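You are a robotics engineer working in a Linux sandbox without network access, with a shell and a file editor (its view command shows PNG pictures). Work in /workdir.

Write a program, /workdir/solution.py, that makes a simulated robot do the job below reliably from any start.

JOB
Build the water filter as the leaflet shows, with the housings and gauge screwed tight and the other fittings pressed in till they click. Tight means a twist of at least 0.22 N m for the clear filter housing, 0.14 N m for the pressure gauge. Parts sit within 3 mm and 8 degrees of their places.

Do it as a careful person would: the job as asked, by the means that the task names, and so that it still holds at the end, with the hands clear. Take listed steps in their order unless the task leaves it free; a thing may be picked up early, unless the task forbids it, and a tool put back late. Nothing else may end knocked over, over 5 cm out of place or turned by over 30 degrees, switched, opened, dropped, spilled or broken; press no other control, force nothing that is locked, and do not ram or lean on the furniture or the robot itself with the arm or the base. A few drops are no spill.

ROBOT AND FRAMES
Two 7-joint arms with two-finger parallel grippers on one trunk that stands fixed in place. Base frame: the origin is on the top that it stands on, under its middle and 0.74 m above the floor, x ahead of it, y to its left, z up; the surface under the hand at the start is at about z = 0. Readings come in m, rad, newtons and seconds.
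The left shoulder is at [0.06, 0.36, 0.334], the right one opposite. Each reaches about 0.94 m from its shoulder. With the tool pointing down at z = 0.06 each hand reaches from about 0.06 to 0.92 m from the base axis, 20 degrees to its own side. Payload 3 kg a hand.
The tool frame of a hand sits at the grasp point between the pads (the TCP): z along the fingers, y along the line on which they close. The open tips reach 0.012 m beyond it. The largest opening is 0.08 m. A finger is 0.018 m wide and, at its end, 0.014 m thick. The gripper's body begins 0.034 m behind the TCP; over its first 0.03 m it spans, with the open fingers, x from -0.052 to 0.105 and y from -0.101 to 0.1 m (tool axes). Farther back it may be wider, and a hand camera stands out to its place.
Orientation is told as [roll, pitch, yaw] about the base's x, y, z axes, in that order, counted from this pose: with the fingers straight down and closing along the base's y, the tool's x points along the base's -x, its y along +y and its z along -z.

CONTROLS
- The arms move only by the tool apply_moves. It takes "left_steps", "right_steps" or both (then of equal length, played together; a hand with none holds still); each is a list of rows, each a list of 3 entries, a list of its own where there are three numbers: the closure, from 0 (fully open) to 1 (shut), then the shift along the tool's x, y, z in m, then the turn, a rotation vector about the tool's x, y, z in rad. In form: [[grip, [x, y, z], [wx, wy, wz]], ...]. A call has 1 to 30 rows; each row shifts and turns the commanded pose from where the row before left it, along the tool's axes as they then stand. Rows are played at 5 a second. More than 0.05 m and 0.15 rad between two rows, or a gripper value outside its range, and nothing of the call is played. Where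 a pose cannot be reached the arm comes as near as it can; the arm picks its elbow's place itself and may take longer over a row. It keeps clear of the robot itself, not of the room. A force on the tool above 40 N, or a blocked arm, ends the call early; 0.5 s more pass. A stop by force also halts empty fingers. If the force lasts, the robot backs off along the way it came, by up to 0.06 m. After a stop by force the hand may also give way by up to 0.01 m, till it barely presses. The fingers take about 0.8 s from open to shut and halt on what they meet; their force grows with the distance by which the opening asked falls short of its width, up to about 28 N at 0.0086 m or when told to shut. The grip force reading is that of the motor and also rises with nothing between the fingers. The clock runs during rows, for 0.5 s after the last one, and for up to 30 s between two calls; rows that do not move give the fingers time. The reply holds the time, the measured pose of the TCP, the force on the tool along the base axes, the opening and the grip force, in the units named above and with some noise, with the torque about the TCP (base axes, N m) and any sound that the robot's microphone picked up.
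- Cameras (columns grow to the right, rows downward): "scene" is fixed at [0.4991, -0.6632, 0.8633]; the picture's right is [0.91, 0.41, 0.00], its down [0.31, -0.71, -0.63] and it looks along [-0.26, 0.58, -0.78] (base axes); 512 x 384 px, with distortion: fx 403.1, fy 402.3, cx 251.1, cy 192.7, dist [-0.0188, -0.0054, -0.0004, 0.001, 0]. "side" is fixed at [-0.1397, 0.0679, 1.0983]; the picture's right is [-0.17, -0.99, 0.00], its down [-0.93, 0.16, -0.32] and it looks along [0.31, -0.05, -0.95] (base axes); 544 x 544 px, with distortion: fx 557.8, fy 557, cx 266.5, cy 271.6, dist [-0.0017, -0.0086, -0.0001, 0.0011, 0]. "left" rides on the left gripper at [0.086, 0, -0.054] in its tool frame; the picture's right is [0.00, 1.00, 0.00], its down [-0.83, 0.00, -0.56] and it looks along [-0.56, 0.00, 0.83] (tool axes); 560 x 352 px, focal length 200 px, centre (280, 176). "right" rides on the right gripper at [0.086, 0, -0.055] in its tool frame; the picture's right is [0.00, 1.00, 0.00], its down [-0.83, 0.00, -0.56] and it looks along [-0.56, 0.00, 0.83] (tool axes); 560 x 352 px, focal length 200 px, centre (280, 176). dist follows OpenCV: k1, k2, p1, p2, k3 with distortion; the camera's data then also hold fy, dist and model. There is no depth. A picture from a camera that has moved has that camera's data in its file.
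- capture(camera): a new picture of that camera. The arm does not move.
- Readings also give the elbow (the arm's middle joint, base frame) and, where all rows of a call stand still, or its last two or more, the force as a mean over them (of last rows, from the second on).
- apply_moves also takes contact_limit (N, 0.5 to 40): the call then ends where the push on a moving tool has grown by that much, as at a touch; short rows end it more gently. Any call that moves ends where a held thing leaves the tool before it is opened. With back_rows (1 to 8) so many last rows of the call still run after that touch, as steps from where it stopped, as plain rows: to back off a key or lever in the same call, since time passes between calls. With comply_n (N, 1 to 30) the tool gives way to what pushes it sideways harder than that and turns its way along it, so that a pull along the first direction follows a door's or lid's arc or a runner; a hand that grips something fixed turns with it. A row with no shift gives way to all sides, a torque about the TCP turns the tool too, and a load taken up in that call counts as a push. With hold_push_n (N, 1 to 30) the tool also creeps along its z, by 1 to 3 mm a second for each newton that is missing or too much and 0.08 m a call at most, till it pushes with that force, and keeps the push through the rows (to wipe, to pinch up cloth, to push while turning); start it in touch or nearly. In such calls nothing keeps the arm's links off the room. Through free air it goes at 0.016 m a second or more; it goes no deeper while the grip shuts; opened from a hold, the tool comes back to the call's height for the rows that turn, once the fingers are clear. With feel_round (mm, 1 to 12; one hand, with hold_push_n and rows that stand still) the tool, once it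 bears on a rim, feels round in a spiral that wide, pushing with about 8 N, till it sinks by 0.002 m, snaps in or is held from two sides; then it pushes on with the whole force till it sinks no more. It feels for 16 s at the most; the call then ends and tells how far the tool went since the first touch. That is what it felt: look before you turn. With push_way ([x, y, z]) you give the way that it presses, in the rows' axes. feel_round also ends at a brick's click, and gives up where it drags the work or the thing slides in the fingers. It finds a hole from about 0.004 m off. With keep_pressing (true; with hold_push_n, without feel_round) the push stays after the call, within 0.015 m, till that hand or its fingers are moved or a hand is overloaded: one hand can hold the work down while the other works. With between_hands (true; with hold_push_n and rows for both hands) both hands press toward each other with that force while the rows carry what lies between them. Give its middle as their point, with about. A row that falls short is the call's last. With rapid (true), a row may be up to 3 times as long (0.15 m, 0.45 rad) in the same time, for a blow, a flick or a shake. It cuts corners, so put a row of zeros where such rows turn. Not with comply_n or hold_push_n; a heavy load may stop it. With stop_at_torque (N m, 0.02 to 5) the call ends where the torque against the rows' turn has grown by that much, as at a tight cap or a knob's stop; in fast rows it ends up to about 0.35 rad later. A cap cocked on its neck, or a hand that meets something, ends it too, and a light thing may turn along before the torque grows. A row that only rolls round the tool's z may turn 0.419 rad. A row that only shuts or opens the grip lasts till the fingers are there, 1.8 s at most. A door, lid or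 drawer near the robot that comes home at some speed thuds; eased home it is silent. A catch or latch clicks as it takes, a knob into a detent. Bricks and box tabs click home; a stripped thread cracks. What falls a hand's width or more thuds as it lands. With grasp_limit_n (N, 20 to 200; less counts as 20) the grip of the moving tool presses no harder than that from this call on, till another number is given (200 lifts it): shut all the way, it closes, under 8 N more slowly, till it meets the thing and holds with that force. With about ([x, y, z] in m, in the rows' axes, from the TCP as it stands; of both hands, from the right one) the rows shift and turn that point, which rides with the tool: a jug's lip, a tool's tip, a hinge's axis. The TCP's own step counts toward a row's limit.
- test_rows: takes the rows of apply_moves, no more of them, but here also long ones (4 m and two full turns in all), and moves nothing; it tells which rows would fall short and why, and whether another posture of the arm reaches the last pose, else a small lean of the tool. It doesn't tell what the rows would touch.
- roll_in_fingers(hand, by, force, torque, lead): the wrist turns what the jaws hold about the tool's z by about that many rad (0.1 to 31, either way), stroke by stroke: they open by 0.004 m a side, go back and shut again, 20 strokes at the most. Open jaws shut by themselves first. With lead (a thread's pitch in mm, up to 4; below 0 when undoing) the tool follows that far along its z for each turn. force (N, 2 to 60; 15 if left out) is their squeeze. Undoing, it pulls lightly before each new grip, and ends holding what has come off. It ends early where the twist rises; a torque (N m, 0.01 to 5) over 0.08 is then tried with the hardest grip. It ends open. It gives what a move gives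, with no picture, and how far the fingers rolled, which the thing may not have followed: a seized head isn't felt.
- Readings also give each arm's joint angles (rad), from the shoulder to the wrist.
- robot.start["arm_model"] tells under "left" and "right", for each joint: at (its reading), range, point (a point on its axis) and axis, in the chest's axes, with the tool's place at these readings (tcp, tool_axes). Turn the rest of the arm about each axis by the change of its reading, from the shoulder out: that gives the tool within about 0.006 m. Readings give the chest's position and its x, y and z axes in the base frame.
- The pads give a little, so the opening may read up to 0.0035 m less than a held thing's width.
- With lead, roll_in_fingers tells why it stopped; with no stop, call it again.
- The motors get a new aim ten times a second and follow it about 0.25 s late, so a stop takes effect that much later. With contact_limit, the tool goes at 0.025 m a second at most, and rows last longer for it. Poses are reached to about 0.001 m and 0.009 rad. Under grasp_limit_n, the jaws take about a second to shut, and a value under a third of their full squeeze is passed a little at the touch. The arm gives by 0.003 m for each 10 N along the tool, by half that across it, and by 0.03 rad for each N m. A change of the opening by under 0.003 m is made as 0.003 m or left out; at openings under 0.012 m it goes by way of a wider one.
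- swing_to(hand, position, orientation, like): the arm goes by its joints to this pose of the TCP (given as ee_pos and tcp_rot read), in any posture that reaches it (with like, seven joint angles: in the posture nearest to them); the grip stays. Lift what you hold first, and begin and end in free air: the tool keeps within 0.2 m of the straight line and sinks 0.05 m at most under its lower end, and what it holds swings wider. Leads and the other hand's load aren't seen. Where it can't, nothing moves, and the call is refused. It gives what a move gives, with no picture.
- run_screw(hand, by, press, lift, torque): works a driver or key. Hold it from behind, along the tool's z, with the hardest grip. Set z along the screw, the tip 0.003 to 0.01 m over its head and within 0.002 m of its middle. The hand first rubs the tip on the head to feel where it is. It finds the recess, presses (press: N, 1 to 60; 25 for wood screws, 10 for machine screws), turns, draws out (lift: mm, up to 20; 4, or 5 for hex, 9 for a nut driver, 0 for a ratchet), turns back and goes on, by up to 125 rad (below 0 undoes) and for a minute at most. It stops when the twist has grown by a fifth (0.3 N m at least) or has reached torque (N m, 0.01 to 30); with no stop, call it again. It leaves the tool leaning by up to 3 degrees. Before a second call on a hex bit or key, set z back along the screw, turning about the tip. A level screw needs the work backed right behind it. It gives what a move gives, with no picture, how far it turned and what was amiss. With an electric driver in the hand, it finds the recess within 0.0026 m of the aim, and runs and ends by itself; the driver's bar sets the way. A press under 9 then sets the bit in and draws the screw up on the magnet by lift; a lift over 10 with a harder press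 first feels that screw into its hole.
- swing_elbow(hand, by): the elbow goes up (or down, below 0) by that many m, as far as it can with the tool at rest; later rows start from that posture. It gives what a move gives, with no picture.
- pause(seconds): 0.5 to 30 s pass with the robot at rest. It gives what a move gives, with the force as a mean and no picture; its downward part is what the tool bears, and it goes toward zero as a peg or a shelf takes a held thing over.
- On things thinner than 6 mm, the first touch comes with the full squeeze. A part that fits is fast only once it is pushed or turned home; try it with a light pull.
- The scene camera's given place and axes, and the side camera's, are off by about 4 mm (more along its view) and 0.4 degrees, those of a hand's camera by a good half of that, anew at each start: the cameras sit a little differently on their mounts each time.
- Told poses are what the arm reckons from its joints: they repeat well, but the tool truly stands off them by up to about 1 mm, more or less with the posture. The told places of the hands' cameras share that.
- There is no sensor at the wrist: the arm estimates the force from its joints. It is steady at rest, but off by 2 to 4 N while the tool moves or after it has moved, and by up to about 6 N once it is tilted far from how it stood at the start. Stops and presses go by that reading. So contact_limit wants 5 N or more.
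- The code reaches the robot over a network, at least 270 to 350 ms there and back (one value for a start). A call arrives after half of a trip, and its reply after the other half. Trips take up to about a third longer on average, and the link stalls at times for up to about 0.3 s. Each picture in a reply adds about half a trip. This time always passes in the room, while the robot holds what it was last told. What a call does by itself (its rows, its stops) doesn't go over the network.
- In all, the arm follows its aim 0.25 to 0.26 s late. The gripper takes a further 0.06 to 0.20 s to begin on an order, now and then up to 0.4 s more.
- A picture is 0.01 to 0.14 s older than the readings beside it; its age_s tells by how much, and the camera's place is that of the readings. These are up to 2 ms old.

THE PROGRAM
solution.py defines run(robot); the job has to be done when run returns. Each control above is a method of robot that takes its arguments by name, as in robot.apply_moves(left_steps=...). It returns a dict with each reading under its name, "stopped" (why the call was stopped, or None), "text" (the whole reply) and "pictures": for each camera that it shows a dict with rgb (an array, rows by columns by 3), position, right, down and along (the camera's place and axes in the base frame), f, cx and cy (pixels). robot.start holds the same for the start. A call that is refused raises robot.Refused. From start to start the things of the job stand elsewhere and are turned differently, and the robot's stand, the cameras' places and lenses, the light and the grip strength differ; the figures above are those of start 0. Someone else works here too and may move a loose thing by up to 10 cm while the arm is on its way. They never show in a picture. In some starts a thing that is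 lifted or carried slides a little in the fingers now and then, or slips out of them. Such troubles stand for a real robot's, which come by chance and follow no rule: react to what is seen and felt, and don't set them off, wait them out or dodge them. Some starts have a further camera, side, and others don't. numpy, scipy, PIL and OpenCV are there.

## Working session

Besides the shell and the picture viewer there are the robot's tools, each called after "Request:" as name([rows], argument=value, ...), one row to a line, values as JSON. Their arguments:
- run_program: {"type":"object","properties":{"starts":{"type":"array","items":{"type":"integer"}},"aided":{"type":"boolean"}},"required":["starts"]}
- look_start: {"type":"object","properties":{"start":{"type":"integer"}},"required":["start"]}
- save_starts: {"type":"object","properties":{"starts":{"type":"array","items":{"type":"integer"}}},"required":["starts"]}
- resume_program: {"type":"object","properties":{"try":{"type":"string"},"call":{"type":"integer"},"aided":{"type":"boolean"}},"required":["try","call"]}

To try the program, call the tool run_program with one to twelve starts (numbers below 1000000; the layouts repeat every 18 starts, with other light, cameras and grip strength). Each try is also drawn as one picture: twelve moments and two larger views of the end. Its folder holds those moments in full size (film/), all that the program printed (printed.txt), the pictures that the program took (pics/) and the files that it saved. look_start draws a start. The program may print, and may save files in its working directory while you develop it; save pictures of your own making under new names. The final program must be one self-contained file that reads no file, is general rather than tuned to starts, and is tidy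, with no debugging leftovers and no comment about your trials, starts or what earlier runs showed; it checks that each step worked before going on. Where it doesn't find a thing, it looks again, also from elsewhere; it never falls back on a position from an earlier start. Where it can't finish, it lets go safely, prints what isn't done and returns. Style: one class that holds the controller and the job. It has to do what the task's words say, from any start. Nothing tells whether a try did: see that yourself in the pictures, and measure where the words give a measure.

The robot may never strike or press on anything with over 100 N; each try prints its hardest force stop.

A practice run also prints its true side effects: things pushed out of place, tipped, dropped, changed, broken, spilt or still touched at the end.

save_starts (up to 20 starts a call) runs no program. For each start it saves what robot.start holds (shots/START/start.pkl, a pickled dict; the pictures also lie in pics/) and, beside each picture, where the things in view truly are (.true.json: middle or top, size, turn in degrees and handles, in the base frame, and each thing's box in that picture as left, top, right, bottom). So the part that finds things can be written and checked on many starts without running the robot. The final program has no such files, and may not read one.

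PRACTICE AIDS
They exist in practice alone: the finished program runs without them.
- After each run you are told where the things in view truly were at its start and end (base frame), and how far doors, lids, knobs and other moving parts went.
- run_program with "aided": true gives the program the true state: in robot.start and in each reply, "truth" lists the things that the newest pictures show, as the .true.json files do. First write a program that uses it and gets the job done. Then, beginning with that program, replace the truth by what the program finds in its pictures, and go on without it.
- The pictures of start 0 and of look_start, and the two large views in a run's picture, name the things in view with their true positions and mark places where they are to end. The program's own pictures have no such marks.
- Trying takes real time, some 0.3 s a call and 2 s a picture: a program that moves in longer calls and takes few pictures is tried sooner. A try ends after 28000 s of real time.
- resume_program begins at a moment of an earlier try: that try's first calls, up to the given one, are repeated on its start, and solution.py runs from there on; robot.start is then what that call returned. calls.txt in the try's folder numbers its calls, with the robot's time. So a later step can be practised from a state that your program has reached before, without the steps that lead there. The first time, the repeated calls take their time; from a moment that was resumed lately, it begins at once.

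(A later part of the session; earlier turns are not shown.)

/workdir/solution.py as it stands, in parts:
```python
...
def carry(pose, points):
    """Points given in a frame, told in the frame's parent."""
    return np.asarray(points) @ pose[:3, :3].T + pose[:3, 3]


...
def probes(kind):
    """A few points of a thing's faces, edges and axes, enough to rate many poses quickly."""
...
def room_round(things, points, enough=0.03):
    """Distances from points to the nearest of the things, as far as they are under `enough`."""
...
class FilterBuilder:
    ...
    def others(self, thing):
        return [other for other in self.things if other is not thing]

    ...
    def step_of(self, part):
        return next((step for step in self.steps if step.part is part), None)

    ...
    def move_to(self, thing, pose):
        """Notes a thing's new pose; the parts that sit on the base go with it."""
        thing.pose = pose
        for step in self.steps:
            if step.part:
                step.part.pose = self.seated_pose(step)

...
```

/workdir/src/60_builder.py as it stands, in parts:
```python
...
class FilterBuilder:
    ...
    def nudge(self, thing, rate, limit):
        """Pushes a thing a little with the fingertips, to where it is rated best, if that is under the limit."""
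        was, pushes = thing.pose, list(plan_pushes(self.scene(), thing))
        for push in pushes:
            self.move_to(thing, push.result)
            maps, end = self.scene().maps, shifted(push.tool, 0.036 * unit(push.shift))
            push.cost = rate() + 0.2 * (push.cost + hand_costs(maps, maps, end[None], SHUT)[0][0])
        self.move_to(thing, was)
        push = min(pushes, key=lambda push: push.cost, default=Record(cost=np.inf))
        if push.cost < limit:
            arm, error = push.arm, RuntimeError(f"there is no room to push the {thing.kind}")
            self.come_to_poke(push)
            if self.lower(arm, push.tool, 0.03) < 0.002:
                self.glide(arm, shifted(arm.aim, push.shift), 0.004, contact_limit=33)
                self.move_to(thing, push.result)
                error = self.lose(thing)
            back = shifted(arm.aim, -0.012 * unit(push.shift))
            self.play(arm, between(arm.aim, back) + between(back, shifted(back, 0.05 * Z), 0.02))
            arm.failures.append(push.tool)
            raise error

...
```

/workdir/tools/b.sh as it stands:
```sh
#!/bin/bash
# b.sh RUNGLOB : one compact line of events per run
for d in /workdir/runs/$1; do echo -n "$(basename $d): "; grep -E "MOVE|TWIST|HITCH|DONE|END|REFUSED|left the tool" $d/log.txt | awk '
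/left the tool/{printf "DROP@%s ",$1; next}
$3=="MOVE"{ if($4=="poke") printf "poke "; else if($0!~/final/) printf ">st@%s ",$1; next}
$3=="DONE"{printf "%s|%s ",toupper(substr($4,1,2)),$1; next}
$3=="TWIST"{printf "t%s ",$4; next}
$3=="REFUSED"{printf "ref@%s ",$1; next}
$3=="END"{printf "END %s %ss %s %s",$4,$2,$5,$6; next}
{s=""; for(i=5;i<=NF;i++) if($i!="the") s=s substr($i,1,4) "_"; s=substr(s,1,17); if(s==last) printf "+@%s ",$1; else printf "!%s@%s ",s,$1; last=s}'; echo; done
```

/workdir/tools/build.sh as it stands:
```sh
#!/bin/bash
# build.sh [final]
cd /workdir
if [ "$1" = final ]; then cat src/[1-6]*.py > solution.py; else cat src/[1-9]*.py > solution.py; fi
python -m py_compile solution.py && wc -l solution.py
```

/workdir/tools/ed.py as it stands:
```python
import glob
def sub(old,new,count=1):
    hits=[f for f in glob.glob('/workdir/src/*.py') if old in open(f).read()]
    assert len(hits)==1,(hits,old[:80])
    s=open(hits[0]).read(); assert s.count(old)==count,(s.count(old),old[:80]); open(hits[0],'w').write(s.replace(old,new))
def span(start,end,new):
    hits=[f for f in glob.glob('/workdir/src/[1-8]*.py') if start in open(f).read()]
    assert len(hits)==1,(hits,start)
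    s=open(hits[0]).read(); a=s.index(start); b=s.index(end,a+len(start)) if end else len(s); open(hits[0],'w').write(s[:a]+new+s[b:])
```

```bash
cd /workdir/tools; export OMP_NUM_THREADS=1; cat > /tmp/a.py <<'E'
from ed import *
sub('''        for push in pushes:
            self.move_to(thing, push.result)
''','''        loose = [other for other in self.others(thing) if not self.step_of(other)]
        for push in pushes:
            self.move_to(thing, push.result)
''')
sub('''SHUT)[0][0])
''','''SHUT)[0][0])
            if room_round(loose, carry(push.result, probes(thing.kind).hull)).min() < -0.002:
                push.cost = np.inf
''')
E
python < /tmp/a.py; python t_nudge.py | head -8; cd ..; tools/build.sh; python -m pyflakes solution.py 2>/dev/null | head
```

```text
PUSH left [ 312.9  -137.52   30.  ] 0 [ 3.72 39.91  0.  ] [213.36 -20.31] 6.4118009434264325 3.4930045875407636
0 3.1331820487976074
4 0.5423719882965088
6 0.5724315643310547
5 housing [526.19 114.1   27.73] 11.510470718737572
PUSH right [474.92 113.47  30.  ] 0 [49.   0.6  0. ] [561.5  170.19] -179.21095866507545 30.162886622825194
5 2.0541627407073975
14 elbow [496.68 289.33  10.89] 6.668942899628102
2254 solution.py
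```

```bash
cd /workdir/tools; export OMP_NUM_THREADS=1; cat > /tmp/a.py <<'E'
from ed import *
sub('''        loose = [other for other in self.others(thing) if not self.step_of(other)]
''','''        loose, hull = [other for other in self.others(thing) if not self.step_of(other)], probes(thing.kind).hull
''')
sub('''            if room_round(loose, carry(push.result, probes(thing.kind).hull)).min() < -0.002:
''','''            before, after = (room_round(loose, carry(pose, hull) + 0.004 * Z).min() for pose in (was, push.result))
            if after < min(before, 0.002) - 0.0005:
''')
E
python < /tmp/a.py; python t_nudge.py | head -8; cd ..; tools/build.sh
```

```text
PUSH left [ 312.9  -137.52   30.  ] 0 [ 3.72 39.91  0.  ] [213.36 -20.31] 6.4118009434264325 3.4930045875407636
0 3.095801591873169
4 0.4898953437805176
6 0.5858564376831055
5 housing [526.19 114.1   27.73] 11.510470718737572
PUSH right [528.93  34.62  32.89] 30 [-0.4  32.44  0.  ] [525.06 205.74] -179.21095866507545 30.92844638605572
5 2.1877872943878174
14 elbow [496.68 289.33  10.89] 6.668942899628102
2255 solution.py
```

Request:
run_program(starts=[0,3,4,5,6,9,10,11,14,17], aided=true)

```text
start 0: the program ran to its end; ended at 196 s after 97 calls; force stops 0; side effects: none; picture: runs/019_start0/film.png
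truly, at the start (base frame, m): filter base middle [0.212, -0.034, 0.029], turned -5.0 degrees; orange sealing ring middle [0.178, 0.362, 0.017], turned -87.0 degrees; cream sediment filter middle [0.305, -0.43, 0.054], turned 100.0 degrees; orange sealing ring middle [0.182, 0.278, 0.017], turned -87.0 degrees; black carbon filter middle [0.386, -0.33, 0.054], turned -176.0 degrees; orange sealing ring middle [0.187, 0.194, 0.017], turned -87.0 degrees; green mineral filter middle [0.257, -0.269, 0.054], turned 101.0 degrees; clear filter housing middle [0.342, 0.373, 0.064], turned -87.0 degrees; clear filter housing middle [0.347, 0.288, 0.064], turned -87.0 degrees; clear filter housing middle [0.322, 0.189, 0.064], turned -165.0 degrees; white inlet elbow middle [0.284, 0.368, 0.016], turned 63.0 degrees; pressure gauge middle [0.214, -0.356, 0.022], turned -127.0 degrees; red flush stopper middle [0.233, 0.298, 0.021], turned 48.0 degrees; blue flow knob middle [0.204, -0.182, 0.015], turned 157.0 degrees; steel filter spout middle [0.368, -0.409, 0.089], turned -90.0 degrees; water filter leaflet middle [0.522, -0.062, 0.133], turned -90.0 degrees
truly, at the end (base frame, m): filter base middle [0.212, -0.034, 0.029], turned -5.0 degrees; cream sediment filter middle [0.305, -0.43, 0.054], turned 100.0 degrees; orange sealing ring middle [0.214, -0.011, 0.046], turned -104.0 degrees; black carbon filter middle [0.386, -0.33, 0.054], turned -176.0 degrees; orange sealing ring middle [0.128, -0.001, 0.036], turned -27.0 degrees; green mineral filter middle [0.257, -0.269, 0.054], turned 101.0 degrees; clear filter housing middle [0.342, 0.373, 0.064], turned -87.0 degrees; clear filter housing middle [0.347, 0.288, 0.064], turned -87.0 degrees; clear filter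 housing middle [0.322, 0.189, 0.064], turned -165.0 degrees; white inlet elbow middle [0.284, 0.368, 0.016], turned 63.0 degrees; pressure gauge middle [0.214, -0.356, 0.022], turned -127.0 degrees; red flush stopper middle [0.233, 0.298, 0.021], turned 48.0 degrees; blue flow knob middle [0.204, -0.182, 0.015], turned 157.0 degrees; steel filter spout middle [0.368, -0.409, 0.089], turned -90.0 degrees
Not done: ring, cream, black, green, housing, housing, housing, elbow, gauge, stopper, knob, spout (there is no way to get the ring to its place).

start 3: the program ran to its end; ended at 1112 s after 502 calls; force stops 0; side effects: none; picture: runs/019_start3/film.png
truly, at the start (base frame, m): filter base middle [0.286, 0.071, 0.029], turned -81.0 degrees; orange sealing ring middle [0.28, 0.459, 0.017], turned -90.0 degrees; cream sediment filter middle [0.452, -0.175, 0.054], turned 69.0 degrees; orange sealing ring middle [0.28, 0.375, 0.017], turned -90.0 degrees; black carbon filter middle [0.362, -0.286, 0.054], turned 142.0 degrees; orange sealing ring middle [0.28, 0.291, 0.017], turned -90.0 degrees; green mineral filter middle [0.331, -0.357, 0.054], turned -20.0 degrees; clear filter housing middle [0.547, 0.512, 0.028], turned 116.0 degrees; clear filter housing middle [0.445, 0.375, 0.064], turned -90.0 degrees; clear filter housing middle [0.388, 0.099, 0.028], turned -165.0 degrees; white inlet elbow middle [0.362, 0.488, 0.016], turned -49.0 degrees; pressure gauge middle [0.255, -0.213, 0.025], turned 63.0 degrees; red flush stopper middle [0.385, 0.357, 0.021], turned -100.0 degrees; blue flow knob middle [0.256, -0.133, 0.019], turned 123.0 degrees; steel filter spout middle [0.457, -0.311, 0.089], turned -90.0 degrees; water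 filter leaflet middle [0.636, 0.064, 0.133], turned -88.0 degrees
truly, at the end (base frame, m): filter base middle [0.285, 0.072, 0.029], turned -81.0 degrees; orange sealing ring middle [0.296, 0.16, 0.036], turned 125.0 degrees; cream sediment filter middle [0.296, 0.161, 0.083], turned 114.0 degrees; orange sealing ring middle [0.322, -0.01, 0.036], turned -104.0 degrees; black carbon filter middle [0.309, 0.075, 0.083], turned -43.0 degrees; orange sealing ring middle [0.309, 0.075, 0.036], turned -28.0 degrees; green mineral filter middle [0.322, -0.01, 0.083], turned -95.0 degrees; clear filter housing middle [0.309, 0.075, 0.094], turned -62.0 degrees; clear filter housing middle [0.296, 0.16, 0.094], turned -145.0 degrees; clear filter housing middle [0.322, -0.01, 0.094], turned 76.0 degrees; white inlet elbow middle [0.223, 0.193, 0.055], turned -80.0 degrees; pressure gauge middle [0.233, 0.124, 0.053], turned -146.0 degrees; red flush stopper middle [0.242, 0.065, 0.048], turned 95.0 degrees; blue flow knob middle [0.251, 0.006, 0.051], turned 33.0 degrees; steel filter spout middle [0.263, -0.08, 0.115], turned -82.0 degrees

start 4: the program ran to its end; ended at 1120 s after 482 calls; force stops 0; side effects: none; picture: runs/019_start4/film.png
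truly, at the start (base frame, m): filter base middle [0.274, 0.03, 0.029], turned -2.0 degrees; orange sealing ring middle [0.23, 0.409, 0.017], turned -90.0 degrees; cream sediment filter middle [0.265, -0.383, 0.054], turned 116.0 degrees; orange sealing ring middle [0.23, 0.325, 0.017], turned -90.0 degrees; black carbon filter middle [0.302, -0.297, 0.054], turned -60.0 degrees; orange sealing ring middle [0.23, 0.241, 0.017], turned -90.0 degrees; green mineral filter middle [0.411, -0.242, 0.054], turned -167.0 degrees; clear filter housing middle [0.451, 0.508, 0.028], turned 147.0 degrees; clear filter housing middle [0.395, 0.325, 0.064], turned -90.0 degrees; clear filter housing middle [0.429, 0.23, 0.064], turned -95.0 degrees; white inlet elbow middle [0.333, 0.45, 0.016], turned -87.0 degrees; pressure gauge middle [0.21, -0.271, 0.025], turned -32.0 degrees; red flush stopper middle [0.327, 0.327, 0.021], turned 138.0 degrees; blue flow knob middle [0.183, -0.17, 0.016], turned -162.0 degrees; steel filter spout middle [0.407, -0.361, 0.089], turned -90.0 degrees; water filter leaflet middle [0.582, 0.004, 0.133], turned -92.0 degrees
truly, at the end (base frame, m): filter base middle [0.272, 0.028, 0.029], turned -1.0 degrees; orange sealing ring middle [0.358, 0.051, 0.036], turned 168.0 degrees; cream sediment filter middle [0.187, 0.054, 0.083], turned 101.0 degrees; orange sealing ring middle [0.272, 0.052, 0.036], turned -36.0 degrees; black carbon filter middle [0.272, 0.052, 0.083], turned -105.0 degrees; orange sealing ring middle [0.186, 0.053, 0.036], turned 44.0 degrees; green mineral filter middle [0.358, 0.051, 0.083], turned 164.0 degrees; clear filter housing middle [0.358, 0.051, 0.094], turned 179.0 degrees; clear filter housing middle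 [0.272, 0.052, 0.094], turned -158.0 degrees; clear filter housing middle [0.186, 0.054, 0.094], turned -103.0 degrees; white inlet elbow middle [0.141, -0.013, 0.055], turned -1.0 degrees; pressure gauge middle [0.211, -0.014, 0.053], turned -107.0 degrees; red flush stopper middle [0.271, -0.016, 0.048], turned 63.0 degrees; blue flow knob middle [0.331, -0.017, 0.051], turned 123.0 degrees; steel filter spout middle [0.418, -0.018, 0.115], turned 1.0 degrees

start 5: the program ran to its end; ended at 1157 s after 516 calls; force stops 0; side effects: none; picture: runs/019_start5/film.png
truly, at the start (base frame, m): filter base middle [0.285, -0.001, 0.029], turned 14.0 degrees; orange sealing ring middle [0.287, 0.406, 0.017], turned -90.0 degrees; cream sediment filter middle [0.326, -0.467, 0.02], turned 95.0 degrees; orange sealing ring middle [0.288, 0.322, 0.017], turned -90.0 degrees; black carbon filter middle [0.414, -0.204, 0.054], turned 128.0 degrees; orange sealing ring middle [0.288, 0.238, 0.017], turned -90.0 degrees; green mineral filter middle [0.403, -0.291, 0.054], turned -92.0 degrees; clear filter housing middle [0.464, 0.366, 0.064], turned 22.0 degrees; clear filter housing middle [0.567, 0.282, 0.028], turned -1.0 degrees; clear filter housing middle [0.527, 0.114, 0.028], turned -163.0 degrees; white inlet elbow middle [0.354, 0.219, 0.016], turned 58.0 degrees; pressure gauge middle [0.23, -0.22, 0.017], turned -19.0 degrees; red flush stopper middle [0.394, 0.334, 0.021], turned 173.0 degrees; blue flow knob middle [0.279, -0.148, 0.016], turned -98.0 degrees; steel filter spout middle [0.452, -0.364, 0.089], turned -92.0 degrees; water filter leaflet middle [0.644, -0.01, 0.133], turned -90.0 degrees
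truly, at the end (base frame, m): filter base middle [0.286, -0.001, 0.029], turned 14.0 degrees; orange sealing ring middle [0.363, 0.043, 0.036], turned -37.0 degrees; cream sediment filter middle [0.197, 0.0, 0.083], turned -166.0 degrees; orange sealing ring middle [0.28, 0.022, 0.036], turned -47.0 degrees; black carbon filter middle [0.281, 0.022, 0.083], turned 113.0 degrees; orange sealing ring middle [0.197, 0.0, 0.036], turned 43.0 degrees; green mineral filter middle [0.364, 0.042, 0.083], turned -123.0 degrees; clear filter housing middle [0.197, 0.001, 0.094], turned -76.0 degrees; clear filter housing middle [0.28, 0.022, 0.094], turned -63.0 degrees; clear filter housing middle [0.364, 0.043, 0.094], turned -93.0 degrees; white inlet elbow middle [0.171, -0.076, 0.055], turned 15.0 degrees; pressure gauge middle [0.239, -0.059, 0.053], turned 146.0 degrees; red flush stopper middle [0.297, -0.044, 0.048], turned 112.0 degrees; blue flow knob middle [0.355, -0.029, 0.051], turned -70.0 degrees; steel filter spout middle [0.44, -0.008, 0.115], turned 14.0 degrees

start 6: the program ran to its end; ended at 1196 s after 498 calls; force stops 1, the hardest at 40 N; side effects: none; picture: runs/019_start6/film.png
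truly, at the start (base frame, m): filter base middle [0.244, 0.075, 0.029], turned -6.0 degrees; orange sealing ring middle [0.23, 0.459, 0.017], turned -90.0 degrees; cream sediment filter middle [0.502, -0.174, 0.02], turned 87.0 degrees; orange sealing ring middle [0.23, 0.375, 0.017], turned -90.0 degrees; black carbon filter middle [0.277, -0.339, 0.054], turned -150.0 degrees; orange sealing ring middle [0.23, 0.291, 0.017], turned -90.0 degrees; green mineral filter middle [0.352, -0.24, 0.054], turned -63.0 degrees; clear filter housing middle [0.513, 0.519, 0.028], turned 110.0 degrees; clear filter housing middle [0.316, 0.275, 0.064], turned -150.0 degrees; clear filter housing middle [0.416, 0.152, 0.028], turned -136.0 degrees; white inlet elbow middle [0.376, 0.458, 0.016], turned 84.0 degrees; pressure gauge middle [0.21, -0.207, 0.025], turned -8.0 degrees; red flush stopper middle [0.313, 0.376, 0.021], turned -70.0 degrees; blue flow knob middle [0.182, -0.078, 0.011], turned -85.0 degrees; steel filter spout middle [0.407, -0.311, 0.089], turned -90.0 degrees; water filter leaflet middle [0.587, 0.106, 0.133], turned -91.0 degrees
truly, at the end (base frame, m): filter base middle [0.242, 0.072, 0.029], turned -6.0 degrees; orange sealing ring middle [0.159, 0.104, 0.036], turned 135.0 degrees; cream sediment filter middle [0.159, 0.105, 0.083], turned 0.0 degrees; orange sealing ring middle [0.245, 0.096, 0.036], turned 178.0 degrees; black carbon filter middle [0.244, 0.095, 0.083], turned 150.0 degrees; orange sealing ring middle [0.329, 0.086, 0.036], turned 67.0 degrees; green mineral filter middle [0.33, 0.086, 0.083], turned 75.0 degrees; clear filter housing middle [0.244, 0.096, 0.094], turned -122.0 degrees; clear filter housing middle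 [0.159, 0.105, 0.094], turned -37.0 degrees; clear filter housing middle [0.33, 0.087, 0.094], turned 178.0 degrees; white inlet elbow middle [0.108, 0.041, 0.055], turned -5.0 degrees; pressure gauge middle [0.177, 0.034, 0.053], turned -173.0 degrees; red flush stopper middle [0.237, 0.028, 0.048], turned -131.0 degrees; blue flow knob middle [0.297, 0.022, 0.051], turned -97.0 degrees; steel filter spout middle [0.383, 0.013, 0.115], turned -6.0 degrees

start 9: the program ran to its end; ended at 1127 s after 481 calls; force stops 0; side effects: none; picture: runs/019_start9/film.png
truly, at the start (base frame, m): filter base middle [0.249, -0.003, 0.029], turned -180.0 degrees; orange sealing ring middle [0.226, 0.367, 0.017], turned -95.0 degrees; cream sediment filter middle [0.475, -0.221, 0.047], turned 53.0 degrees; orange sealing ring middle [0.219, 0.283, 0.017], turned -95.0 degrees; black carbon filter middle [0.313, -0.24, 0.054], turned -169.0 degrees; orange sealing ring middle [0.211, 0.2, 0.017], turned -95.0 degrees; green mineral filter middle [0.311, -0.297, 0.054], turned 83.0 degrees; clear filter housing middle [0.379, 0.343, 0.064], turned 82.0 degrees; clear filter housing middle [0.309, 0.158, 0.064], turned -7.0 degrees; clear filter housing middle [0.41, 0.172, 0.064], turned 32.0 degrees; white inlet elbow middle [0.324, 0.368, 0.016], turned -96.0 degrees; pressure gauge middle [0.213, -0.329, 0.025], turned 33.0 degrees; red flush stopper middle [0.294, 0.225, 0.024], turned -95.0 degrees; blue flow knob middle [0.18, -0.256, 0.015], turned 127.0 degrees; steel filter spout middle [0.407, -0.411, 0.089], turned -90.0 degrees; water filter leaflet middle [0.584, -0.059, 0.133], turned -91.0 degrees
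truly, at the end (base frame, m): filter base middle [0.246, -0.003, 0.029], turned -180.0 degrees; orange sealing ring middle [0.16, -0.027, 0.036], turned -53.0 degrees; cream sediment filter middle [0.332, -0.026, 0.083], turned 163.0 degrees; orange sealing ring middle [0.246, -0.027, 0.036], turned 41.0 degrees; black carbon filter middle [0.247, -0.026, 0.083], turned -49.0 degrees; orange sealing ring middle [0.332, -0.026, 0.036], turned 153.0 degrees; green mineral filter middle [0.161, -0.027, 0.083], turned -82.0 degrees; clear filter housing middle [0.16, -0.027, 0.094], turned 0.0 degrees; clear filter housing middle [0.332, -0.026, 0.094], turned -30.0 degrees; clear filter housing middle [0.246, -0.027, 0.094], turned -8.0 degrees; white inlet elbow middle [0.376, 0.042, 0.055], turned -178.0 degrees; pressure gauge middle [0.306, 0.042, 0.053], turned 78.0 degrees; red flush stopper middle [0.246, 0.041, 0.048], turned -5.0 degrees; blue flow knob middle [0.186, 0.041, 0.051], turned -112.0 degrees; steel filter spout middle [0.099, 0.04, 0.115], turned -179.0 degrees

start 10: the program ran to its end; ended at 1501 s after 612 calls; force stops 1, the hardest at 40 N; side effects: none; picture: runs/019_start10/film.png
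truly, at the start (base frame, m): filter base middle [0.288, -0.079, 0.029], turned -154.0 degrees; orange sealing ring middle [0.218, 0.297, 0.017], turned -89.0 degrees; cream sediment filter middle [0.266, -0.439, 0.054], turned 90.0 degrees; orange sealing ring middle [0.219, 0.213, 0.017], turned -89.0 degrees; black carbon filter middle [0.406, -0.382, 0.054], turned -18.0 degrees; orange sealing ring middle [0.22, 0.129, 0.017], turned -89.0 degrees; green mineral filter middle [0.364, -0.286, 0.054], turned -31.0 degrees; clear filter housing middle [0.305, 0.415, 0.028], turned -175.0 degrees; clear filter housing middle [0.414, 0.241, 0.064], turned -177.0 degrees; clear filter housing middle [0.326, 0.098, 0.064], turned -1.0 degrees; white inlet elbow middle [0.395, 0.154, 0.016], turned 159.0 degrees; pressure gauge middle [0.238, -0.346, 0.025], turned 79.0 degrees; red flush stopper middle [0.305, 0.209, 0.021], turned 147.0 degrees; blue flow knob middle [0.188, -0.299, 0.015], turned -79.0 degrees; steel filter spout middle [0.381, -0.481, 0.089], turned -102.0 degrees; water filter leaflet middle [0.578, 0.017, 0.133], turned -94.0 degrees
truly, at the end (base frame, m): filter base middle [0.288, -0.079, 0.029], turned -154.0 degrees; orange sealing ring middle [0.22, -0.138, 0.036], turned -46.0 degrees; cream sediment filter middle [0.376, -0.063, 0.083], turned 165.0 degrees; orange sealing ring middle [0.375, -0.064, 0.036], turned 47.0 degrees; black carbon filter middle [0.298, -0.101, 0.083], turned 119.0 degrees; orange sealing ring middle [0.299, -0.101, 0.036], turned 135.0 degrees; green mineral filter middle [0.221, -0.138, 0.083], turned 135.0 degrees; clear filter housing middle [0.22, -0.138, 0.094], turned 33.0 degrees; clear filter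 housing middle [0.298, -0.101, 0.094], turned 82.0 degrees; clear filter housing middle [0.376, -0.064, 0.094], turned -25.0 degrees; white inlet elbow middle [0.386, 0.017, 0.055], turned -154.0 degrees; pressure gauge middle [0.384, 0.296, 0.025], turned 172.0 degrees; red flush stopper middle [0.313, 0.215, 0.021], turned 147.0 degrees; blue flow knob middle [0.188, -0.299, 0.015], turned -79.0 degrees; steel filter spout middle [0.382, -0.482, 0.089], turned -102.0 degrees
Not done: gauge, stopper, knob, spout (the gauge needs another stance).

start 11: the program ran to its end; ended at 1319 s after 559 calls; force stops 1, the hardest at 40 N; side effects: none; picture: runs/019_start11/film.png
truly, at the start (base frame, m): filter base middle [0.343, -0.057, 0.029], turned 159.0 degrees; orange sealing ring middle [0.277, 0.364, 0.017], turned -94.0 degrees; cream sediment filter middle [0.299, -0.441, 0.054], turned 161.0 degrees; orange sealing ring middle [0.271, 0.28, 0.017], turned -94.0 degrees; black carbon filter middle [0.345, -0.275, 0.054], turned 5.0 degrees; orange sealing ring middle [0.265, 0.196, 0.017], turned -94.0 degrees; green mineral filter middle [0.44, -0.238, 0.054], turned -177.0 degrees; clear filter housing middle [0.428, 0.379, 0.064], turned -118.0 degrees; clear filter housing middle [0.469, 0.271, 0.064], turned 42.0 degrees; clear filter housing middle [0.442, 0.148, 0.064], turned -141.0 degrees; white inlet elbow middle [0.353, 0.171, 0.016], turned 128.0 degrees; pressure gauge middle [0.247, -0.329, 0.027], turned -96.0 degrees; red flush stopper middle [0.333, 0.234, 0.021], turned 31.0 degrees; blue flow knob middle [0.255, -0.252, 0.019], turned -96.0 degrees; steel filter spout middle [0.411, -0.423, 0.089], turned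 -96.0 degrees; water filter leaflet middle [0.629, -0.033, 0.133], turned -88.0 degrees
truly, at the end (base frame, m): filter base middle [0.343, -0.058, 0.029], turned 159.0 degrees; orange sealing ring middle [0.254, -0.049, 0.036], turned 15.0 degrees; cream sediment filter middle [0.415, -0.111, 0.083], turned -154.0 degrees; orange sealing ring middle [0.334, -0.08, 0.036], turned -86.0 degrees; black carbon filter middle [0.334, -0.08, 0.083], turned -70.0 degrees; orange sealing ring middle [0.414, -0.111, 0.036], turned -48.0 degrees; green mineral filter middle [0.254, -0.049, 0.083], turned -132.0 degrees; clear filter housing middle [0.254, -0.049, 0.094], turned 174.0 degrees; clear filter housing middle [0.334, -0.08, 0.094], turned -13.0 degrees; clear filter housing middle [0.414, -0.111, 0.094], turned -178.0 degrees; white inlet elbow middle [0.479, -0.063, 0.055], turned 159.0 degrees; pressure gauge middle [0.414, -0.038, 0.053], turned -51.0 degrees; red flush stopper middle [0.358, -0.017, 0.049], turned 113.0 degrees; blue flow knob middle [0.303, 0.005, 0.051], turned -36.0 degrees; steel filter spout middle [0.221, 0.037, 0.115], turned 158.0 degrees

start 14: the program ran to its end; ended at 1441 s after 623 calls; force stops 0; side effects: none; picture: runs/019_start14/film.png
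truly, at the start (base frame, m): filter base middle [0.324, -0.014, 0.029], turned -159.0 degrees; orange sealing ring middle [0.28, 0.359, 0.017], turned -90.0 degrees; cream sediment filter middle [0.263, -0.447, 0.054], turned 52.0 degrees; orange sealing ring middle [0.28, 0.275, 0.017], turned -90.0 degrees; black carbon filter middle [0.48, -0.317, 0.054], turned 149.0 degrees; orange sealing ring middle [0.28, 0.191, 0.017], turned -90.0 degrees; green mineral filter middle [0.396, -0.315, 0.054], turned 4.0 degrees; clear filter housing middle [0.45, 0.469, 0.028], turned -177.0 degrees; clear filter housing middle [0.37, 0.156, 0.064], turned 6.0 degrees; clear filter housing middle [0.472, 0.182, 0.064], turned -38.0 degrees; white inlet elbow middle [0.496, 0.289, 0.012], turned 54.0 degrees; pressure gauge middle [0.248, -0.309, 0.025], turned -67.0 degrees; red flush stopper middle [0.4, 0.293, 0.021], turned -93.0 degrees; blue flow knob middle [0.227, -0.215, 0.015], turned -152.0 degrees; steel filter spout middle [0.453, -0.407, 0.089], turned -90.0 degrees; water filter leaflet middle [0.638, -0.036, 0.133], turned -89.0 degrees
truly, at the end (base frame, m): filter base middle [0.324, -0.014, 0.029], turned -159.0 degrees; orange sealing ring middle [0.332, -0.036, 0.036], turned -20.0 degrees; cream sediment filter middle [0.413, -0.005, 0.083], turned 127.0 degrees; orange sealing ring middle [0.412, -0.006, 0.036], turned -93.0 degrees; black carbon filter middle [0.332, -0.036, 0.083], turned 178.0 degrees; orange sealing ring middle [0.251, -0.066, 0.036], turned 119.0 degrees; green mineral filter middle [0.252, -0.067, 0.083], turned -26.0 degrees; clear filter housing middle [0.251, -0.067, 0.094], turned 40.0 degrees; clear filter housing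 middle [0.332, -0.036, 0.094], turned -17.0 degrees; clear filter housing middle [0.412, -0.006, 0.094], turned -60.0 degrees; white inlet elbow middle [0.429, 0.073, 0.055], turned -159.0 degrees; pressure gauge middle [0.364, 0.049, 0.053], turned 38.0 degrees; red flush stopper middle [0.308, 0.027, 0.048], turned 5.0 degrees; blue flow knob middle [0.252, 0.006, 0.051], turned -22.0 degrees; steel filter spout middle [0.171, -0.025, 0.115], turned -158.0 degrees

start 17: the program ran to its end; ended at 1373 s after 596 calls; force stops 0; side effects: none; picture: runs/019_start17/film.png
truly, at the start (base frame, m): filter base middle [0.328, 0.042, 0.029], turned -28.0 degrees; orange sealing ring middle [0.262, 0.462, 0.017], turned -86.0 degrees; cream sediment filter middle [0.444, -0.202, 0.054], turned 109.0 degrees; orange sealing ring middle [0.268, 0.379, 0.017], turned -86.0 degrees; black carbon filter middle [0.361, -0.247, 0.054], turned 25.0 degrees; orange sealing ring middle [0.274, 0.295, 0.017], turned -86.0 degrees; green mineral filter middle [0.274, -0.323, 0.054], turned -108.0 degrees; clear filter housing middle [0.428, 0.495, 0.064], turned -70.0 degrees; clear filter housing middle [0.544, 0.409, 0.028], turned -85.0 degrees; clear filter housing middle [0.403, 0.181, 0.028], turned 176.0 degrees; white inlet elbow middle [0.346, 0.517, 0.013], turned -81.0 degrees; pressure gauge middle [0.27, -0.197, 0.025], turned 91.0 degrees; red flush stopper middle [0.349, 0.392, 0.021], turned -72.0 degrees; blue flow knob middle [0.273, -0.129, 0.019], turned -35.0 degrees; steel filter spout middle [0.46, -0.315, 0.089], turned -91.0 degrees; water filter leaflet middle [0.617, 0.132, 0.133], turned -90.0 degrees
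truly, at the end (base frame, m): filter base middle [0.328, 0.04, 0.029], turned -28.0 degrees; orange sealing ring middle [0.339, 0.061, 0.036], turned -152.0 degrees; cream sediment filter middle [0.264, 0.101, 0.083], turned 139.0 degrees; orange sealing ring middle [0.415, 0.021, 0.036], turned 15.0 degrees; black carbon filter middle [0.34, 0.061, 0.083], turned 9.0 degrees; orange sealing ring middle [0.264, 0.102, 0.036], turned -34.0 degrees; green mineral filter middle [0.415, 0.02, 0.083], turned -168.0 degrees; clear filter housing middle [0.263, 0.102, 0.094], turned -136.0 degrees; clear filter housing middle [0.415, 0.021, 0.094], turned 57.0 degrees; clear filter housing middle [0.339, 0.061, 0.094], turned -160.0 degrees; white inlet elbow middle [0.193, 0.062, 0.055], turned -27.0 degrees; pressure gauge middle [0.254, 0.029, 0.053], turned -14.0 degrees; red flush stopper middle [0.307, 0.001, 0.049], turned 157.0 degrees; blue flow knob middle [0.36, -0.027, 0.051], turned -95.0 degrees; steel filter spout middle [0.437, -0.068, 0.115], turned -27.0 degrees
  return _methods._mean(a, axis=axis, dtype=dtype,
  ret = ret.dtype.type(ret / rcount)
```

```bash
cd /workdir; tools/b.sh "019*"; cat tools/l.sh tools/s.sh
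```

```text
019_start0: DROP@37 !ring_slip_out_of_@37 poke RI|73 !ther_is_no_free_w@76 ref@77 !arm_did_not_get_t@78 RI|95 !ther_is_no_way_to@95 END 2 195.5s cpu38 real425
019_start10: poke poke RI|65 RI|83 RI|100 CR|117 BL|134 GR|150 t0.42 HO|189 t0.36 t0.69 HO|233 t0.35 t0.53 HO|273 >st@273 !stop_is_not_wher_@296 !elbo_is_not_wher_@303 EL|326 !gaug_is_not_wher_@333 >st@359 >st@375 >st@393 >st@408 >st@423 >st@438 >st@453 >st@468 !gaug_need_anot_st@481 >st@481 >st@488 >st@504 >st@519 >st@534 >st@549 >st@564 >st@579 >st@594 END 10 1500.4s cpu397 real2824
019_start11: poke RI|54 !ring_need_anot_st@70 RI|78 !fing_did_not_get_@87 !ring_need_anot_st@109 RI|117 CR|134 BL|151 GR|167 t0.33 t0.40 HO|213 t0.24 t0.67 HO|258 t0.35 t0.60 HO|303 >st@303 !fing_did_not_get_@312 >st@321 DROP@331 !elbo_slip_out_of_@331 >st@340 DROP@350 +@350 >st@358 !elbo_need_anot_st@370 >st@370 !stop_is_not_wher_@382 !elbo_is_not_wher_@389 EL|414 t0.71 GA|481 !stop_need_anot_st@493 !stop_did_not_go_i@502 +@512 ST|523 KN|540 SP|557 END 14 1319.1s cpu107 real2773
019_start14: !fing_did_not_get_@37 +@53 poke RI|86 +@96 RI|121 RI|138 CR|155 BL|171 GR|189 t0.53 HO|229 t0.71 HO|268 !hous_is_not_wher_@289 t0.50 HO|319 >st@319 >st@335 !elbo_is_not_wher_@340 >st@347 !grey_boar_is_not_@360 >st@369 !stop_is_not_wher_@372 >st@379 DROP@381 !elbo_slip_out_of_@381 >st@389 EL|423 t0.76 GA|490 !stop_need_anot_st@502 !stop_did_not_go_i@511 +@520 +@530 >st@530 !fing_did_not_get_@547 ref@580 ST|588 KN|605 SP|621 END 14 1441.1s cpu144 real3074
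019_start17: RI|45 !fing_did_not_get_@54 poke RI|87 RI|105 CR|122 BL|140 GR|156 t0.61 HO|197 >st@197 t0.64 HO|261 >st@261 t0.82 HO|318 >st@318 !elbo_need_anot_st@332 >st@332 !elbo_did_not_go_i@341 >st@341 !stop_is_not_wher_@344 >st@350 DROP@354 !elbo_slip_out_of_@354 >st@363 !stop_is_not_wher_@366 >st@373 !elbo_is_not_wher_@378 >st@386 ref@396 +@408 >st@415 !stop_is_not_wher_@418 >st@426 !grey_boar_is_not_@439 >st@445 EL|473 t0.74 GA|537 !stop_need_anot_st@549 ST|559 KN|576 SP|594 END 14 1373.2s cpu188 real2851
019_start3: poke RI|54 !fing_did_not_get_@65 poke RI|99 +@109 +@126 DROP@144 !ring_slip_out_of_@144 RI|169 CR|187 BL|205 GR|221 t0.57 HO|257 t0.70 HO|297 t0.48 HO|338 >st@338 ref@347 EL|376 t1.04 GA|440 !stop_need_anot_st@454 ST|463 KN|481 SP|500 END 14 1112.2s cpu88 real2342
019_start4: ref@39 poke RI|56 poke poke RI|93 RI|112 !ther_is_no_free_w@121 +@121 CR|129 BL|144 GR|160 DROP@171 !hous_slip_out_of_@171 t0.59 HO|220 t0.56 HO|259 !hous_is_not_wher_@276 t0.51 HO|308 >st@308 !elbo_need_anot_st@320 >st@320 EL|349 t0.84 GA|427 ST|445 KN|462 SP|480 END 14 1119.6s cpu80 real2435
019_start5: RI|45 RI|62 poke poke poke RI|108 CR|126 BL|144 GR|160 t0.61 HO|195 >st@195 t0.49 HO|252 poke !hous_is_not_wher_@259 >st@269 t0.32 t0.41 HO|334 >st@334 !elbo_need_anot_st@346 >st@346 EL|371 t0.82 GA|446 ST|465 KN|482 SP|514 END 14 1157.1s cpu96 real2522
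019_start6: poke RI|54 poke RI|81 !fing_did_not_get_@92 poke RI|125 CR|144 BL|160 GR|176 t0.55 HO|214 t0.56 HO|256 DROP@267 !hous_slip_out_of_@267 ref@287 t0.59 HO|322 poke !base_is_not_wher_@329 >st@338 ref@349 EL|377 t0.44 GA|442 ST|461 KN|478 SP|496 END 14 1196.2s cpu97 real2528
019_start9: RI|45 poke RI|71 poke RI|99 CR|119 BL|135 GR|152 t0.58 HO|193 t0.36 t0.83 HO|237 t0.44 HO|273 >st@273 >st@291 EL|327 t0.96 GA|404 !stop_need_anot_st@416 ST|424 >st@424 KN|461 SP|479 END 14 1126.9s cpu91 real2414
#!/bin/bash
# l.sh RUN [from to [regex]]  : brief log, or the calls in a range
f=$(ls -d /workdir/runs/$1)/log.txt
if [ -z "$2" ]; then grep -E "MOVE|TWIST|STROKE|HITCH|DONE|END|REFUSED" $f | sed -E 's/\.[0-9]([] ])/\1/g; s/ +/ /g; s/ nothing moved.*//' | cut -c1-170
else awk -v a=$2 -v b=$3 '$1>=a && $1<=b' $f | grep -E "${4:-.}" | grep -vE "check_neigh|capture" | sed -E "s/^ *([0-9]+) +[0-9.]+ +/\1 /; s/ +/ /g; s/stopped in row/stop/; s/\((left|right) hand\): the//; s/force on the tool passed its limit//; s/\(the readings.*//; s/; the commanded.*//; s/'//g" | cut -c1-190; fi
#!/bin/bash
# s.sh RUN from to [regex] : compact calls
/workdir/tools/l.sh "$@" | grep -vE "way c|genexpr" | sed -E 's/ e(\[[^]]*\]) \[[^]]*\]/ e\1/; s/\{stop_at_torque: ([0-9.]+)[^}]*\}/T\1/; s/\{contact_limit: ([0-9]+)\}/C\1/; s/ *force on the tool.*//; s/(swing \[[^]]*\]) e\[[^]]*\]/\1/; s/ Mz [-0-9.]+//; s/RuntimeError the //; s/ fit / /' | awk '/ fitted /{n++; if(n%4==1){k=$0; ks=substr($4,2); b=""; bs=0; next} s=substr($4,2); if(s>bs){bs=s;b=$0}; if(n%4==0){print k; if(bs>ks+0.1) print b " SLID"}; next} {print}' | cut -c1-150
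```

```bash
cd /workdir; tools/s.sh 019_start0 28 48; echo ...; tools/s.sh 019_start0 72 97
```

```text
28 search base s0.80 f0.50 [213.5 -31.5 28.0] err[1.5 2.5 -1.0] tilt 0.0/0 yaw -5.7/-5.0
28 search blue board s1.03 f0.50 [276.8 -329.6 14.5] err[0.8 -0.6 -0.5] tilt 0.0/0 yaw -91.7/-92.0
28 search grey board s1.14 f0.57 [266.3 282.8 11.0] tilt0.0
28 search leaflet s1.11 f0.77 [520.6 -63.5 131.1] tilt0.0
28 search housing s1.03 f0.67 [341.6 373.4 63.0] err[-0.4 0.4 -1.0] tilt 0.3/0
28 search housing s1.01 f0.68 [346.5 286.8 62.4] err[-0.5 -1.2 -1.6] tilt 0.9/0
28 search housing s1.00 f0.63 [321.6 188.6 62.1] err[-0.4 -0.4 -1.9] tilt 0.2/0
28 search ring s1.18 f0.77 [186.4 193.6 16.9] err[-0.6 -0.4 -0.1] tilt 3.8/0
28 search ring s1.27 f0.88 [176.8 361.7 18.5] err[-1.2 -0.3 1.5] tilt 1.2/0
28 search ring s1.14 f0.70 [181.3 277.5 16.4] err[-0.7 -0.5 -0.6] tilt 1.2/0
28 search green s1.21 f0.81 [256.4 -269.8 53.4] err[-0.6 -0.8 -0.6] tilt 0.5/0
28 search black s1.12 f0.70 [384.6 -331.0 52.5] err[-1.4 -1.0 -1.5] tilt 0.3/0
28 search cream s1.07 f0.67 [304.2 -430.7 52.8] err[-0.8 -0.7 -1.2] tilt 0.1/0
28 search stopper s1.03 f0.64 [232.5 297.7 20.8] err[-0.5 -0.3 -0.2] tilt 0.5/0
28 search knob s0.85 f0.53 [203.5 -183.1 13.6] err[-0.5 -1.1 -1.4] tilt 94.5/90
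28 search gauge s0.92 f0.56 [213.4 -356.4 19.9] err[-0.6 -0.4 -2.1] tilt 51.8/51
28 search elbow s0.91 f0.59 [283.7 368.0 17.1] err[-0.3 0.0 1.1] tilt 92.0/90 yaw -118.1/63.0
28 search spout s0.99 f0.55 [366.8 -408.8 86.1] err[-1.2 0.2 -2.9] tilt 4.8/5 yaw -90.2/-90.0
28 MOVE ring right [172.5 171.0 31.6] tilt30 op14 c0.8 -> right [146.9 -21.9 70.6] tilt30 op10 c1.6 final w4 z16 gc2.5 cpu26 real195
29 . l swing [446.1 458.9 461.7] F [-0.1, 0.1, 0.4] op 80.0 dq0.00
30 . r swing [172.1 171.2 151.5] F [-1.1, -0.1, -0.7] op 80.0 dq0.06
31 . r 1 [172.5 171.1 151.6] e[0.2 0.0 0.1] F [-1.1, -0.1, -0.8] op 13.3 
32 approach ring s1.35 f0.93 d[-1.0 0.9 0.0] [185.4 194.5 18.0] err[-1.6 0.5 1.0] tilt 0.1/0
33 . r 3 [171.7 172.1 46.9] e[0.2 0.2 -0.0] F [1.2, 0.8, -2.2] op 13.3 
34 approach ring s1.40 f0.92 d[-0.3 0.1 0.0] [185.1 194.6 18.0] err[-1.9 0.6 1.0] tilt 0.2/0
35 . r 7 C8 [171.5 172.2 31.6] e[0.4 0.1 0.0] F [-0.9, 1.3, -2.6] op 13.3 
36 . r 1 [171.4 172.1 31.5] e[0.3 0.0 -0.1] F [-1.0, 1.3, -2.5] op 1.6 
37 . r 3 [171.0 171.9 55.4] e[-0.1 -0.2 -0.2] F [-0.2, -0.6, 0.0] op 0.0 ! stop 3  held thing left the tool
37 HITCH ring slipped out of the fingers 
38 . r 1 [171.1 171.9 55.2] e[0.1 0.0 -0.2] F [-0.2, -0.7, -0.1] op 12.0 
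39 . r 3 [170.7 172.0 174.9] e[-0.3 0.1 -0.5] F [0.0, 0.7, -1.2] op 12.0 
40 . r swing [172.6 71.3 221.5] F [0.9, 1.6, -1.5] op 12.0 dq0.25
41 . r 1 [172.6 71.5 221.2] e[0.2 -0.1 -0.3] F [1.3, 1.5, -1.0] op 80.0 
43 . r swing [292.5 161.0 208.0] F [0.0, 0.4, 0.2] op 80.0 dq0.01
45 . r swing [292.8 182.7 208.3] F [-0.5, 0.4, -2.3] op 80.0 dq0.10
46 search ring s1.12 f0.66 [181.7 197.6 13.8] err[-0.3 1.6 -3.2] tilt 2.4/0
46 MOVE ring left [156.7 188.7 24.2] tilt45 op14 c1.7 -> left [117.3 -26.6 67.3] tilt45 op10 c3.7 final w4 z12 gc0.0 cpu29 real281
47 . r 2 [292.9 182.4 267.4] e[0.1 -0.4 -0.8] F [-0.1, 0.7, -1.1] op 80.0 
48 . r swing [445.7 -458.8 461.5] F [-0.4, 1.6, -1.0] op 80.0 dq0.03
...
72 . l 3 [113.2 18.9 123.3] e[0.5 0.2 -0.5] F [-0.3, 3.7, -1.9] op 0.0 
73 track base s1.11 f0.71 d[-0.1 -0.2 -0.0] [211.4 -34.2 28.0] err[-0.6 -0.2 -1.0] tilt 0.0/0 yaw -5.3/-5.0
73 refit_ring ring s1.10 f0.83 d[0.0 0.0 -0.0] [128.0 -2.3 36.0] err[0.0 -1.3 -0.0] tilt 0.0/0
73 DONE ring 
73 MOVE ring right [164.0 257.3 31.5] tilt45 op14 c4.8 -> right [237.6 -21.8 70.5] tilt45 op10 c2.2 final w4 z16 gc2.5 cpu32 real349
74 . l 1 [113.2 18.6 123.7] e[0.2 -0.2 0.1] F [-0.2, 3.9, -1.8] op 12.0 
75 . l 1 [112.9 18.6 154.0] e[-0.1 -0.2 0.4] F [-0.5, 3.2, -1.8] op 12.0 
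76 . l swing [445.8 459.2 462.2] F [-1.3, 1.1, 0.0] op 12.0 dq0.02
76 HITCH RuntimeError there is no free way for the arm 
76 MOVE ring right [158.0 265.0 31.6] tilt30 op14 c4.4 -> right [226.2 -33.7 70.6] tilt30 op10 c3.7 final w4 z16 gc2.5 cpu34 real362
77 REFUSED swing_to it found no way there; nothing moved {hand: right, position: [0.15795339350594664, 0.2649537619843361, 0.24159082831888895], orien
78 . r 26 [158.8 263.3 242.3] e[0.8 -1.7 0.7] F [1.0, 0.2, -0.2] op 80.0 ! right hand out of reach, approached as far as the arm can: row 26 (row 26: 
78 HITCH arm did not get through 
78 MOVE ring left [166.8 255.2 31.5] tilt45 op14 c4.4 -> left [191.7 -25.4 70.5] tilt45 op10 c2.2 final w4 z16 gc2.5 cpu35 real374
79 . r swing [446.4 -458.8 461.7] F [0.5, 0.5, -1.6] op 80.0 dq0.01
80 . l swing [166.5 255.3 151.2] F [-1.6, 3.0, -0.6] op 12.0 dq0.02
81 . l 1 [166.6 255.4 151.4] e[-0.1 0.1 0.0] F [-1.8, 2.8, -0.8] op 12.0 
82 approach ring s1.29 f0.94 d[0.2 0.3 0.0] [181.5 277.8 18.0] err[-0.5 -0.2 1.0] tilt 0.1/0
83 . l 3 [166.8 255.6 47.2] e[-0.3 0.1 0.3] F [-0.7, 2.4, 0.0] op 12.0 
84 approach ring s1.32 f0.89 d[0.1 -0.1 0.0] [181.6 277.7 18.0] err[-0.4 -0.3 1.0] tilt 0.3/0
85 . l 7 C8 [167.4 255.1 31.1] e[0.3 -0.3 -0.4] F [-1.0, 2.7, -1.2] op 12.0 
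86 . l 1 [167.4 255.1 31.1] e[0.3 -0.3 -0.4] F [-1.1, 2.7, -1.2] op 1.8 
87 . l 3 [167.3 255.4 55.2] e[0.2 -0.0 -0.4] F [-2.0, 3.0, -1.4] op 1.6 
88 . l 2 [167.5 255.6 145.2] e[0.4 0.2 -0.2] F [-1.4, 3.7, -0.4] op 1.6 
89 . l swing [192.1 -25.3 160.7] F [-1.4, 3.5, 0.8] op 1.6 dq0.01
90 prior ring [213.9 -9.9 147.7] err[-0.1 -0.9 0.7] tilt 0.2/2
90 fitted ring s0.88 f0.55 d[-0.2 0.2 0.0] [213.7 -9.7 147.7] err[-0.3 -0.7 0.7] tilt 0.4/2
90 fitted ring s1.20 f0.82 d[0.1 0.2 0.1] [213.2 -8.5 147.2] err[-0.8 0.5 0.2] tilt 1.1/2 SLID
90 track base s1.07 f0.82 d[0.3 0.3 -0.0] [211.7 -34.0 28.0] err[-0.3 0.0 -1.0] tilt 0.0/0 yaw -5.4/-5.0
91 . l 2 [193.0 -27.3 84.4] e[0.2 -0.6 -0.4] F [-2.3, 2.8, 0.6] op 1.6 
92 prior ring [214.2 -10.7 70.7] err[-0.8 0.3 -0.3] tilt 0.1/1
90 fitted ring s0.99 f0.66 d[-0.0 0.1 0.1] [213.1 -8.6 145.5] err[-0.9 0.4 -1.5] tilt 11.7/2
92 fitted ring s1.42 f0.96 d[0.1 -0.0 0.1] [214.2 -10.7 70.7] err[-0.8 0.3 -0.3] tilt 0.1/1 SLID
92 fitted ring s1.43 f0.95 d[0.0 -0.0 -0.1] [214.1 -10.6 70.9] err[-0.9 0.4 -0.1] tilt 1.2/1
92 track base s1.13 f0.84 d[-0.1 -0.2 -0.1] [211.6 -34.2 27.9] err[-0.4 -0.2 -1.1] tilt 0.0/0 yaw -5.5/-5.0
93 . l 5 C8 [191.9 -27.1 71.0] e[-0.8 -0.2 0.4] F [-2.3, 3.1, -0.4] op 1.6 
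94 . l 5 [192.2 -26.3 110.8] e[-0.5 0.6 0.1] F [-1.4, 2.8, -1.5] op 9.3 
95 track base s1.15 f0.85 d[-0.1 -0.2 -0.0] [211.6 -34.4 28.0] err[-0.4 -0.4 -1.0] tilt 0.0/0 yaw -5.5/-5.0
95 refit_ring ring s1.04 f0.77 d[0.0 0.0 0.0] [213.9 -10.5 36.0] err[-0.1 0.5 -10.0] tilt 0.0/17
95 DONE ring 
95 HITCH LookupError there is no way to get the ring to its place 
96 . l 2 [192.3 -26.2 171.3] e[-0.1 0.4 0.5] F [-2.7, 2.6, 0.7] op 9.3 
97 . l swing [445.9 459.5 461.6] F [-2.1, 1.0, 0.9] op 9.3 dq0.02
97 END 2 cpu38 real425
```

```bash
cd /workdir/tools; export OMP_NUM_THREADS=1; grep -h "out of reach" ../runs/01[89]*/log.txt | cut -c1-60,120-400 | head; python why.py "[0]" ring 8 "lambda t: t.pose[1,3]>.33"; cat crop.py; python crop.py 019_start0 214,-11,40 60 95 73 92
```

```text
  78  161.0   . r 26  [158.8 263.3 242.3] e[0.8 -1.7 0.7] [-hand out of reach, approached as far as the arm can: row 26 (row 26: the arm would meet the other arm; short by 0.004 m and 0.0 rad)
layout 0
ring at [177.66 360.96  18.  ] up [-0. -0.  1.] foot 16.0
     27 w4 45 -30 0.0 [10.9 22.2  1.7  1.7 10.4] [inf 1.6]
     27 w4 45 -30 0.0 [10.9 22.2  1.7  1.7 10.4] [inf 1.6]
     14 w4 45 -30 -0.0 [-28.   -7.8   1.7   1.7  10.4] [inf 1.6]
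     21 w4 45 0 -0.0 [-29.4  -7.8   1.7   1.7  10.7] [inf 1.4]
     7 w4 45 0 -0.0 [-32.6 -11.   -1.5  -1.5   7.5] [inf 1.6]
     14 w4 45 -15 -0.0 [-102.6   -7.8    1.7    1.7   11.2] [inf 1.9]
     27 w4 45 -15 0.0 [-299.8   22.2    1.7    1.7   11.2] [inf 1.9]
"""crop.py RUN x,y,z(mm) size_mm call... : crops round a 3-D point"""
import sys; from replay import *; from data import mont
d,R=replies(sys.argv[1]); P=np.array(eval(sys.argv[2]))/1000; S=float(sys.argv[3])/1000; ims=[]
for n in sys.argv[4:]:
    p=list(dec(R[int(n)][2])['pictures'].values())[0]; v=P-np.array(p['position']); z=v@p['along']
    u,w=p['cx']+p['f']*(v@p['right'])/z,p['cy']+p['f']*(v@p['down'])/z; k=360/(S*p['f']/z)
    im=cv2.warpAffine(p['rgb'],np.array([[k,0,180-k*u],[0,k,180-k*w]]),(360,360),flags=cv2.INTER_CUBIC)
    im=np.clip(im*(245/np.percentile(im,99.5)),0,255).astype(np.uint8); ims.append(cv2.putText(im,n,(4,16),0,.6,(255,0,255),2))
mont(ims,'/tmp/p.png',min(len(ims),4 if len(ims)>6 or len(ims)==4 else 3))
```

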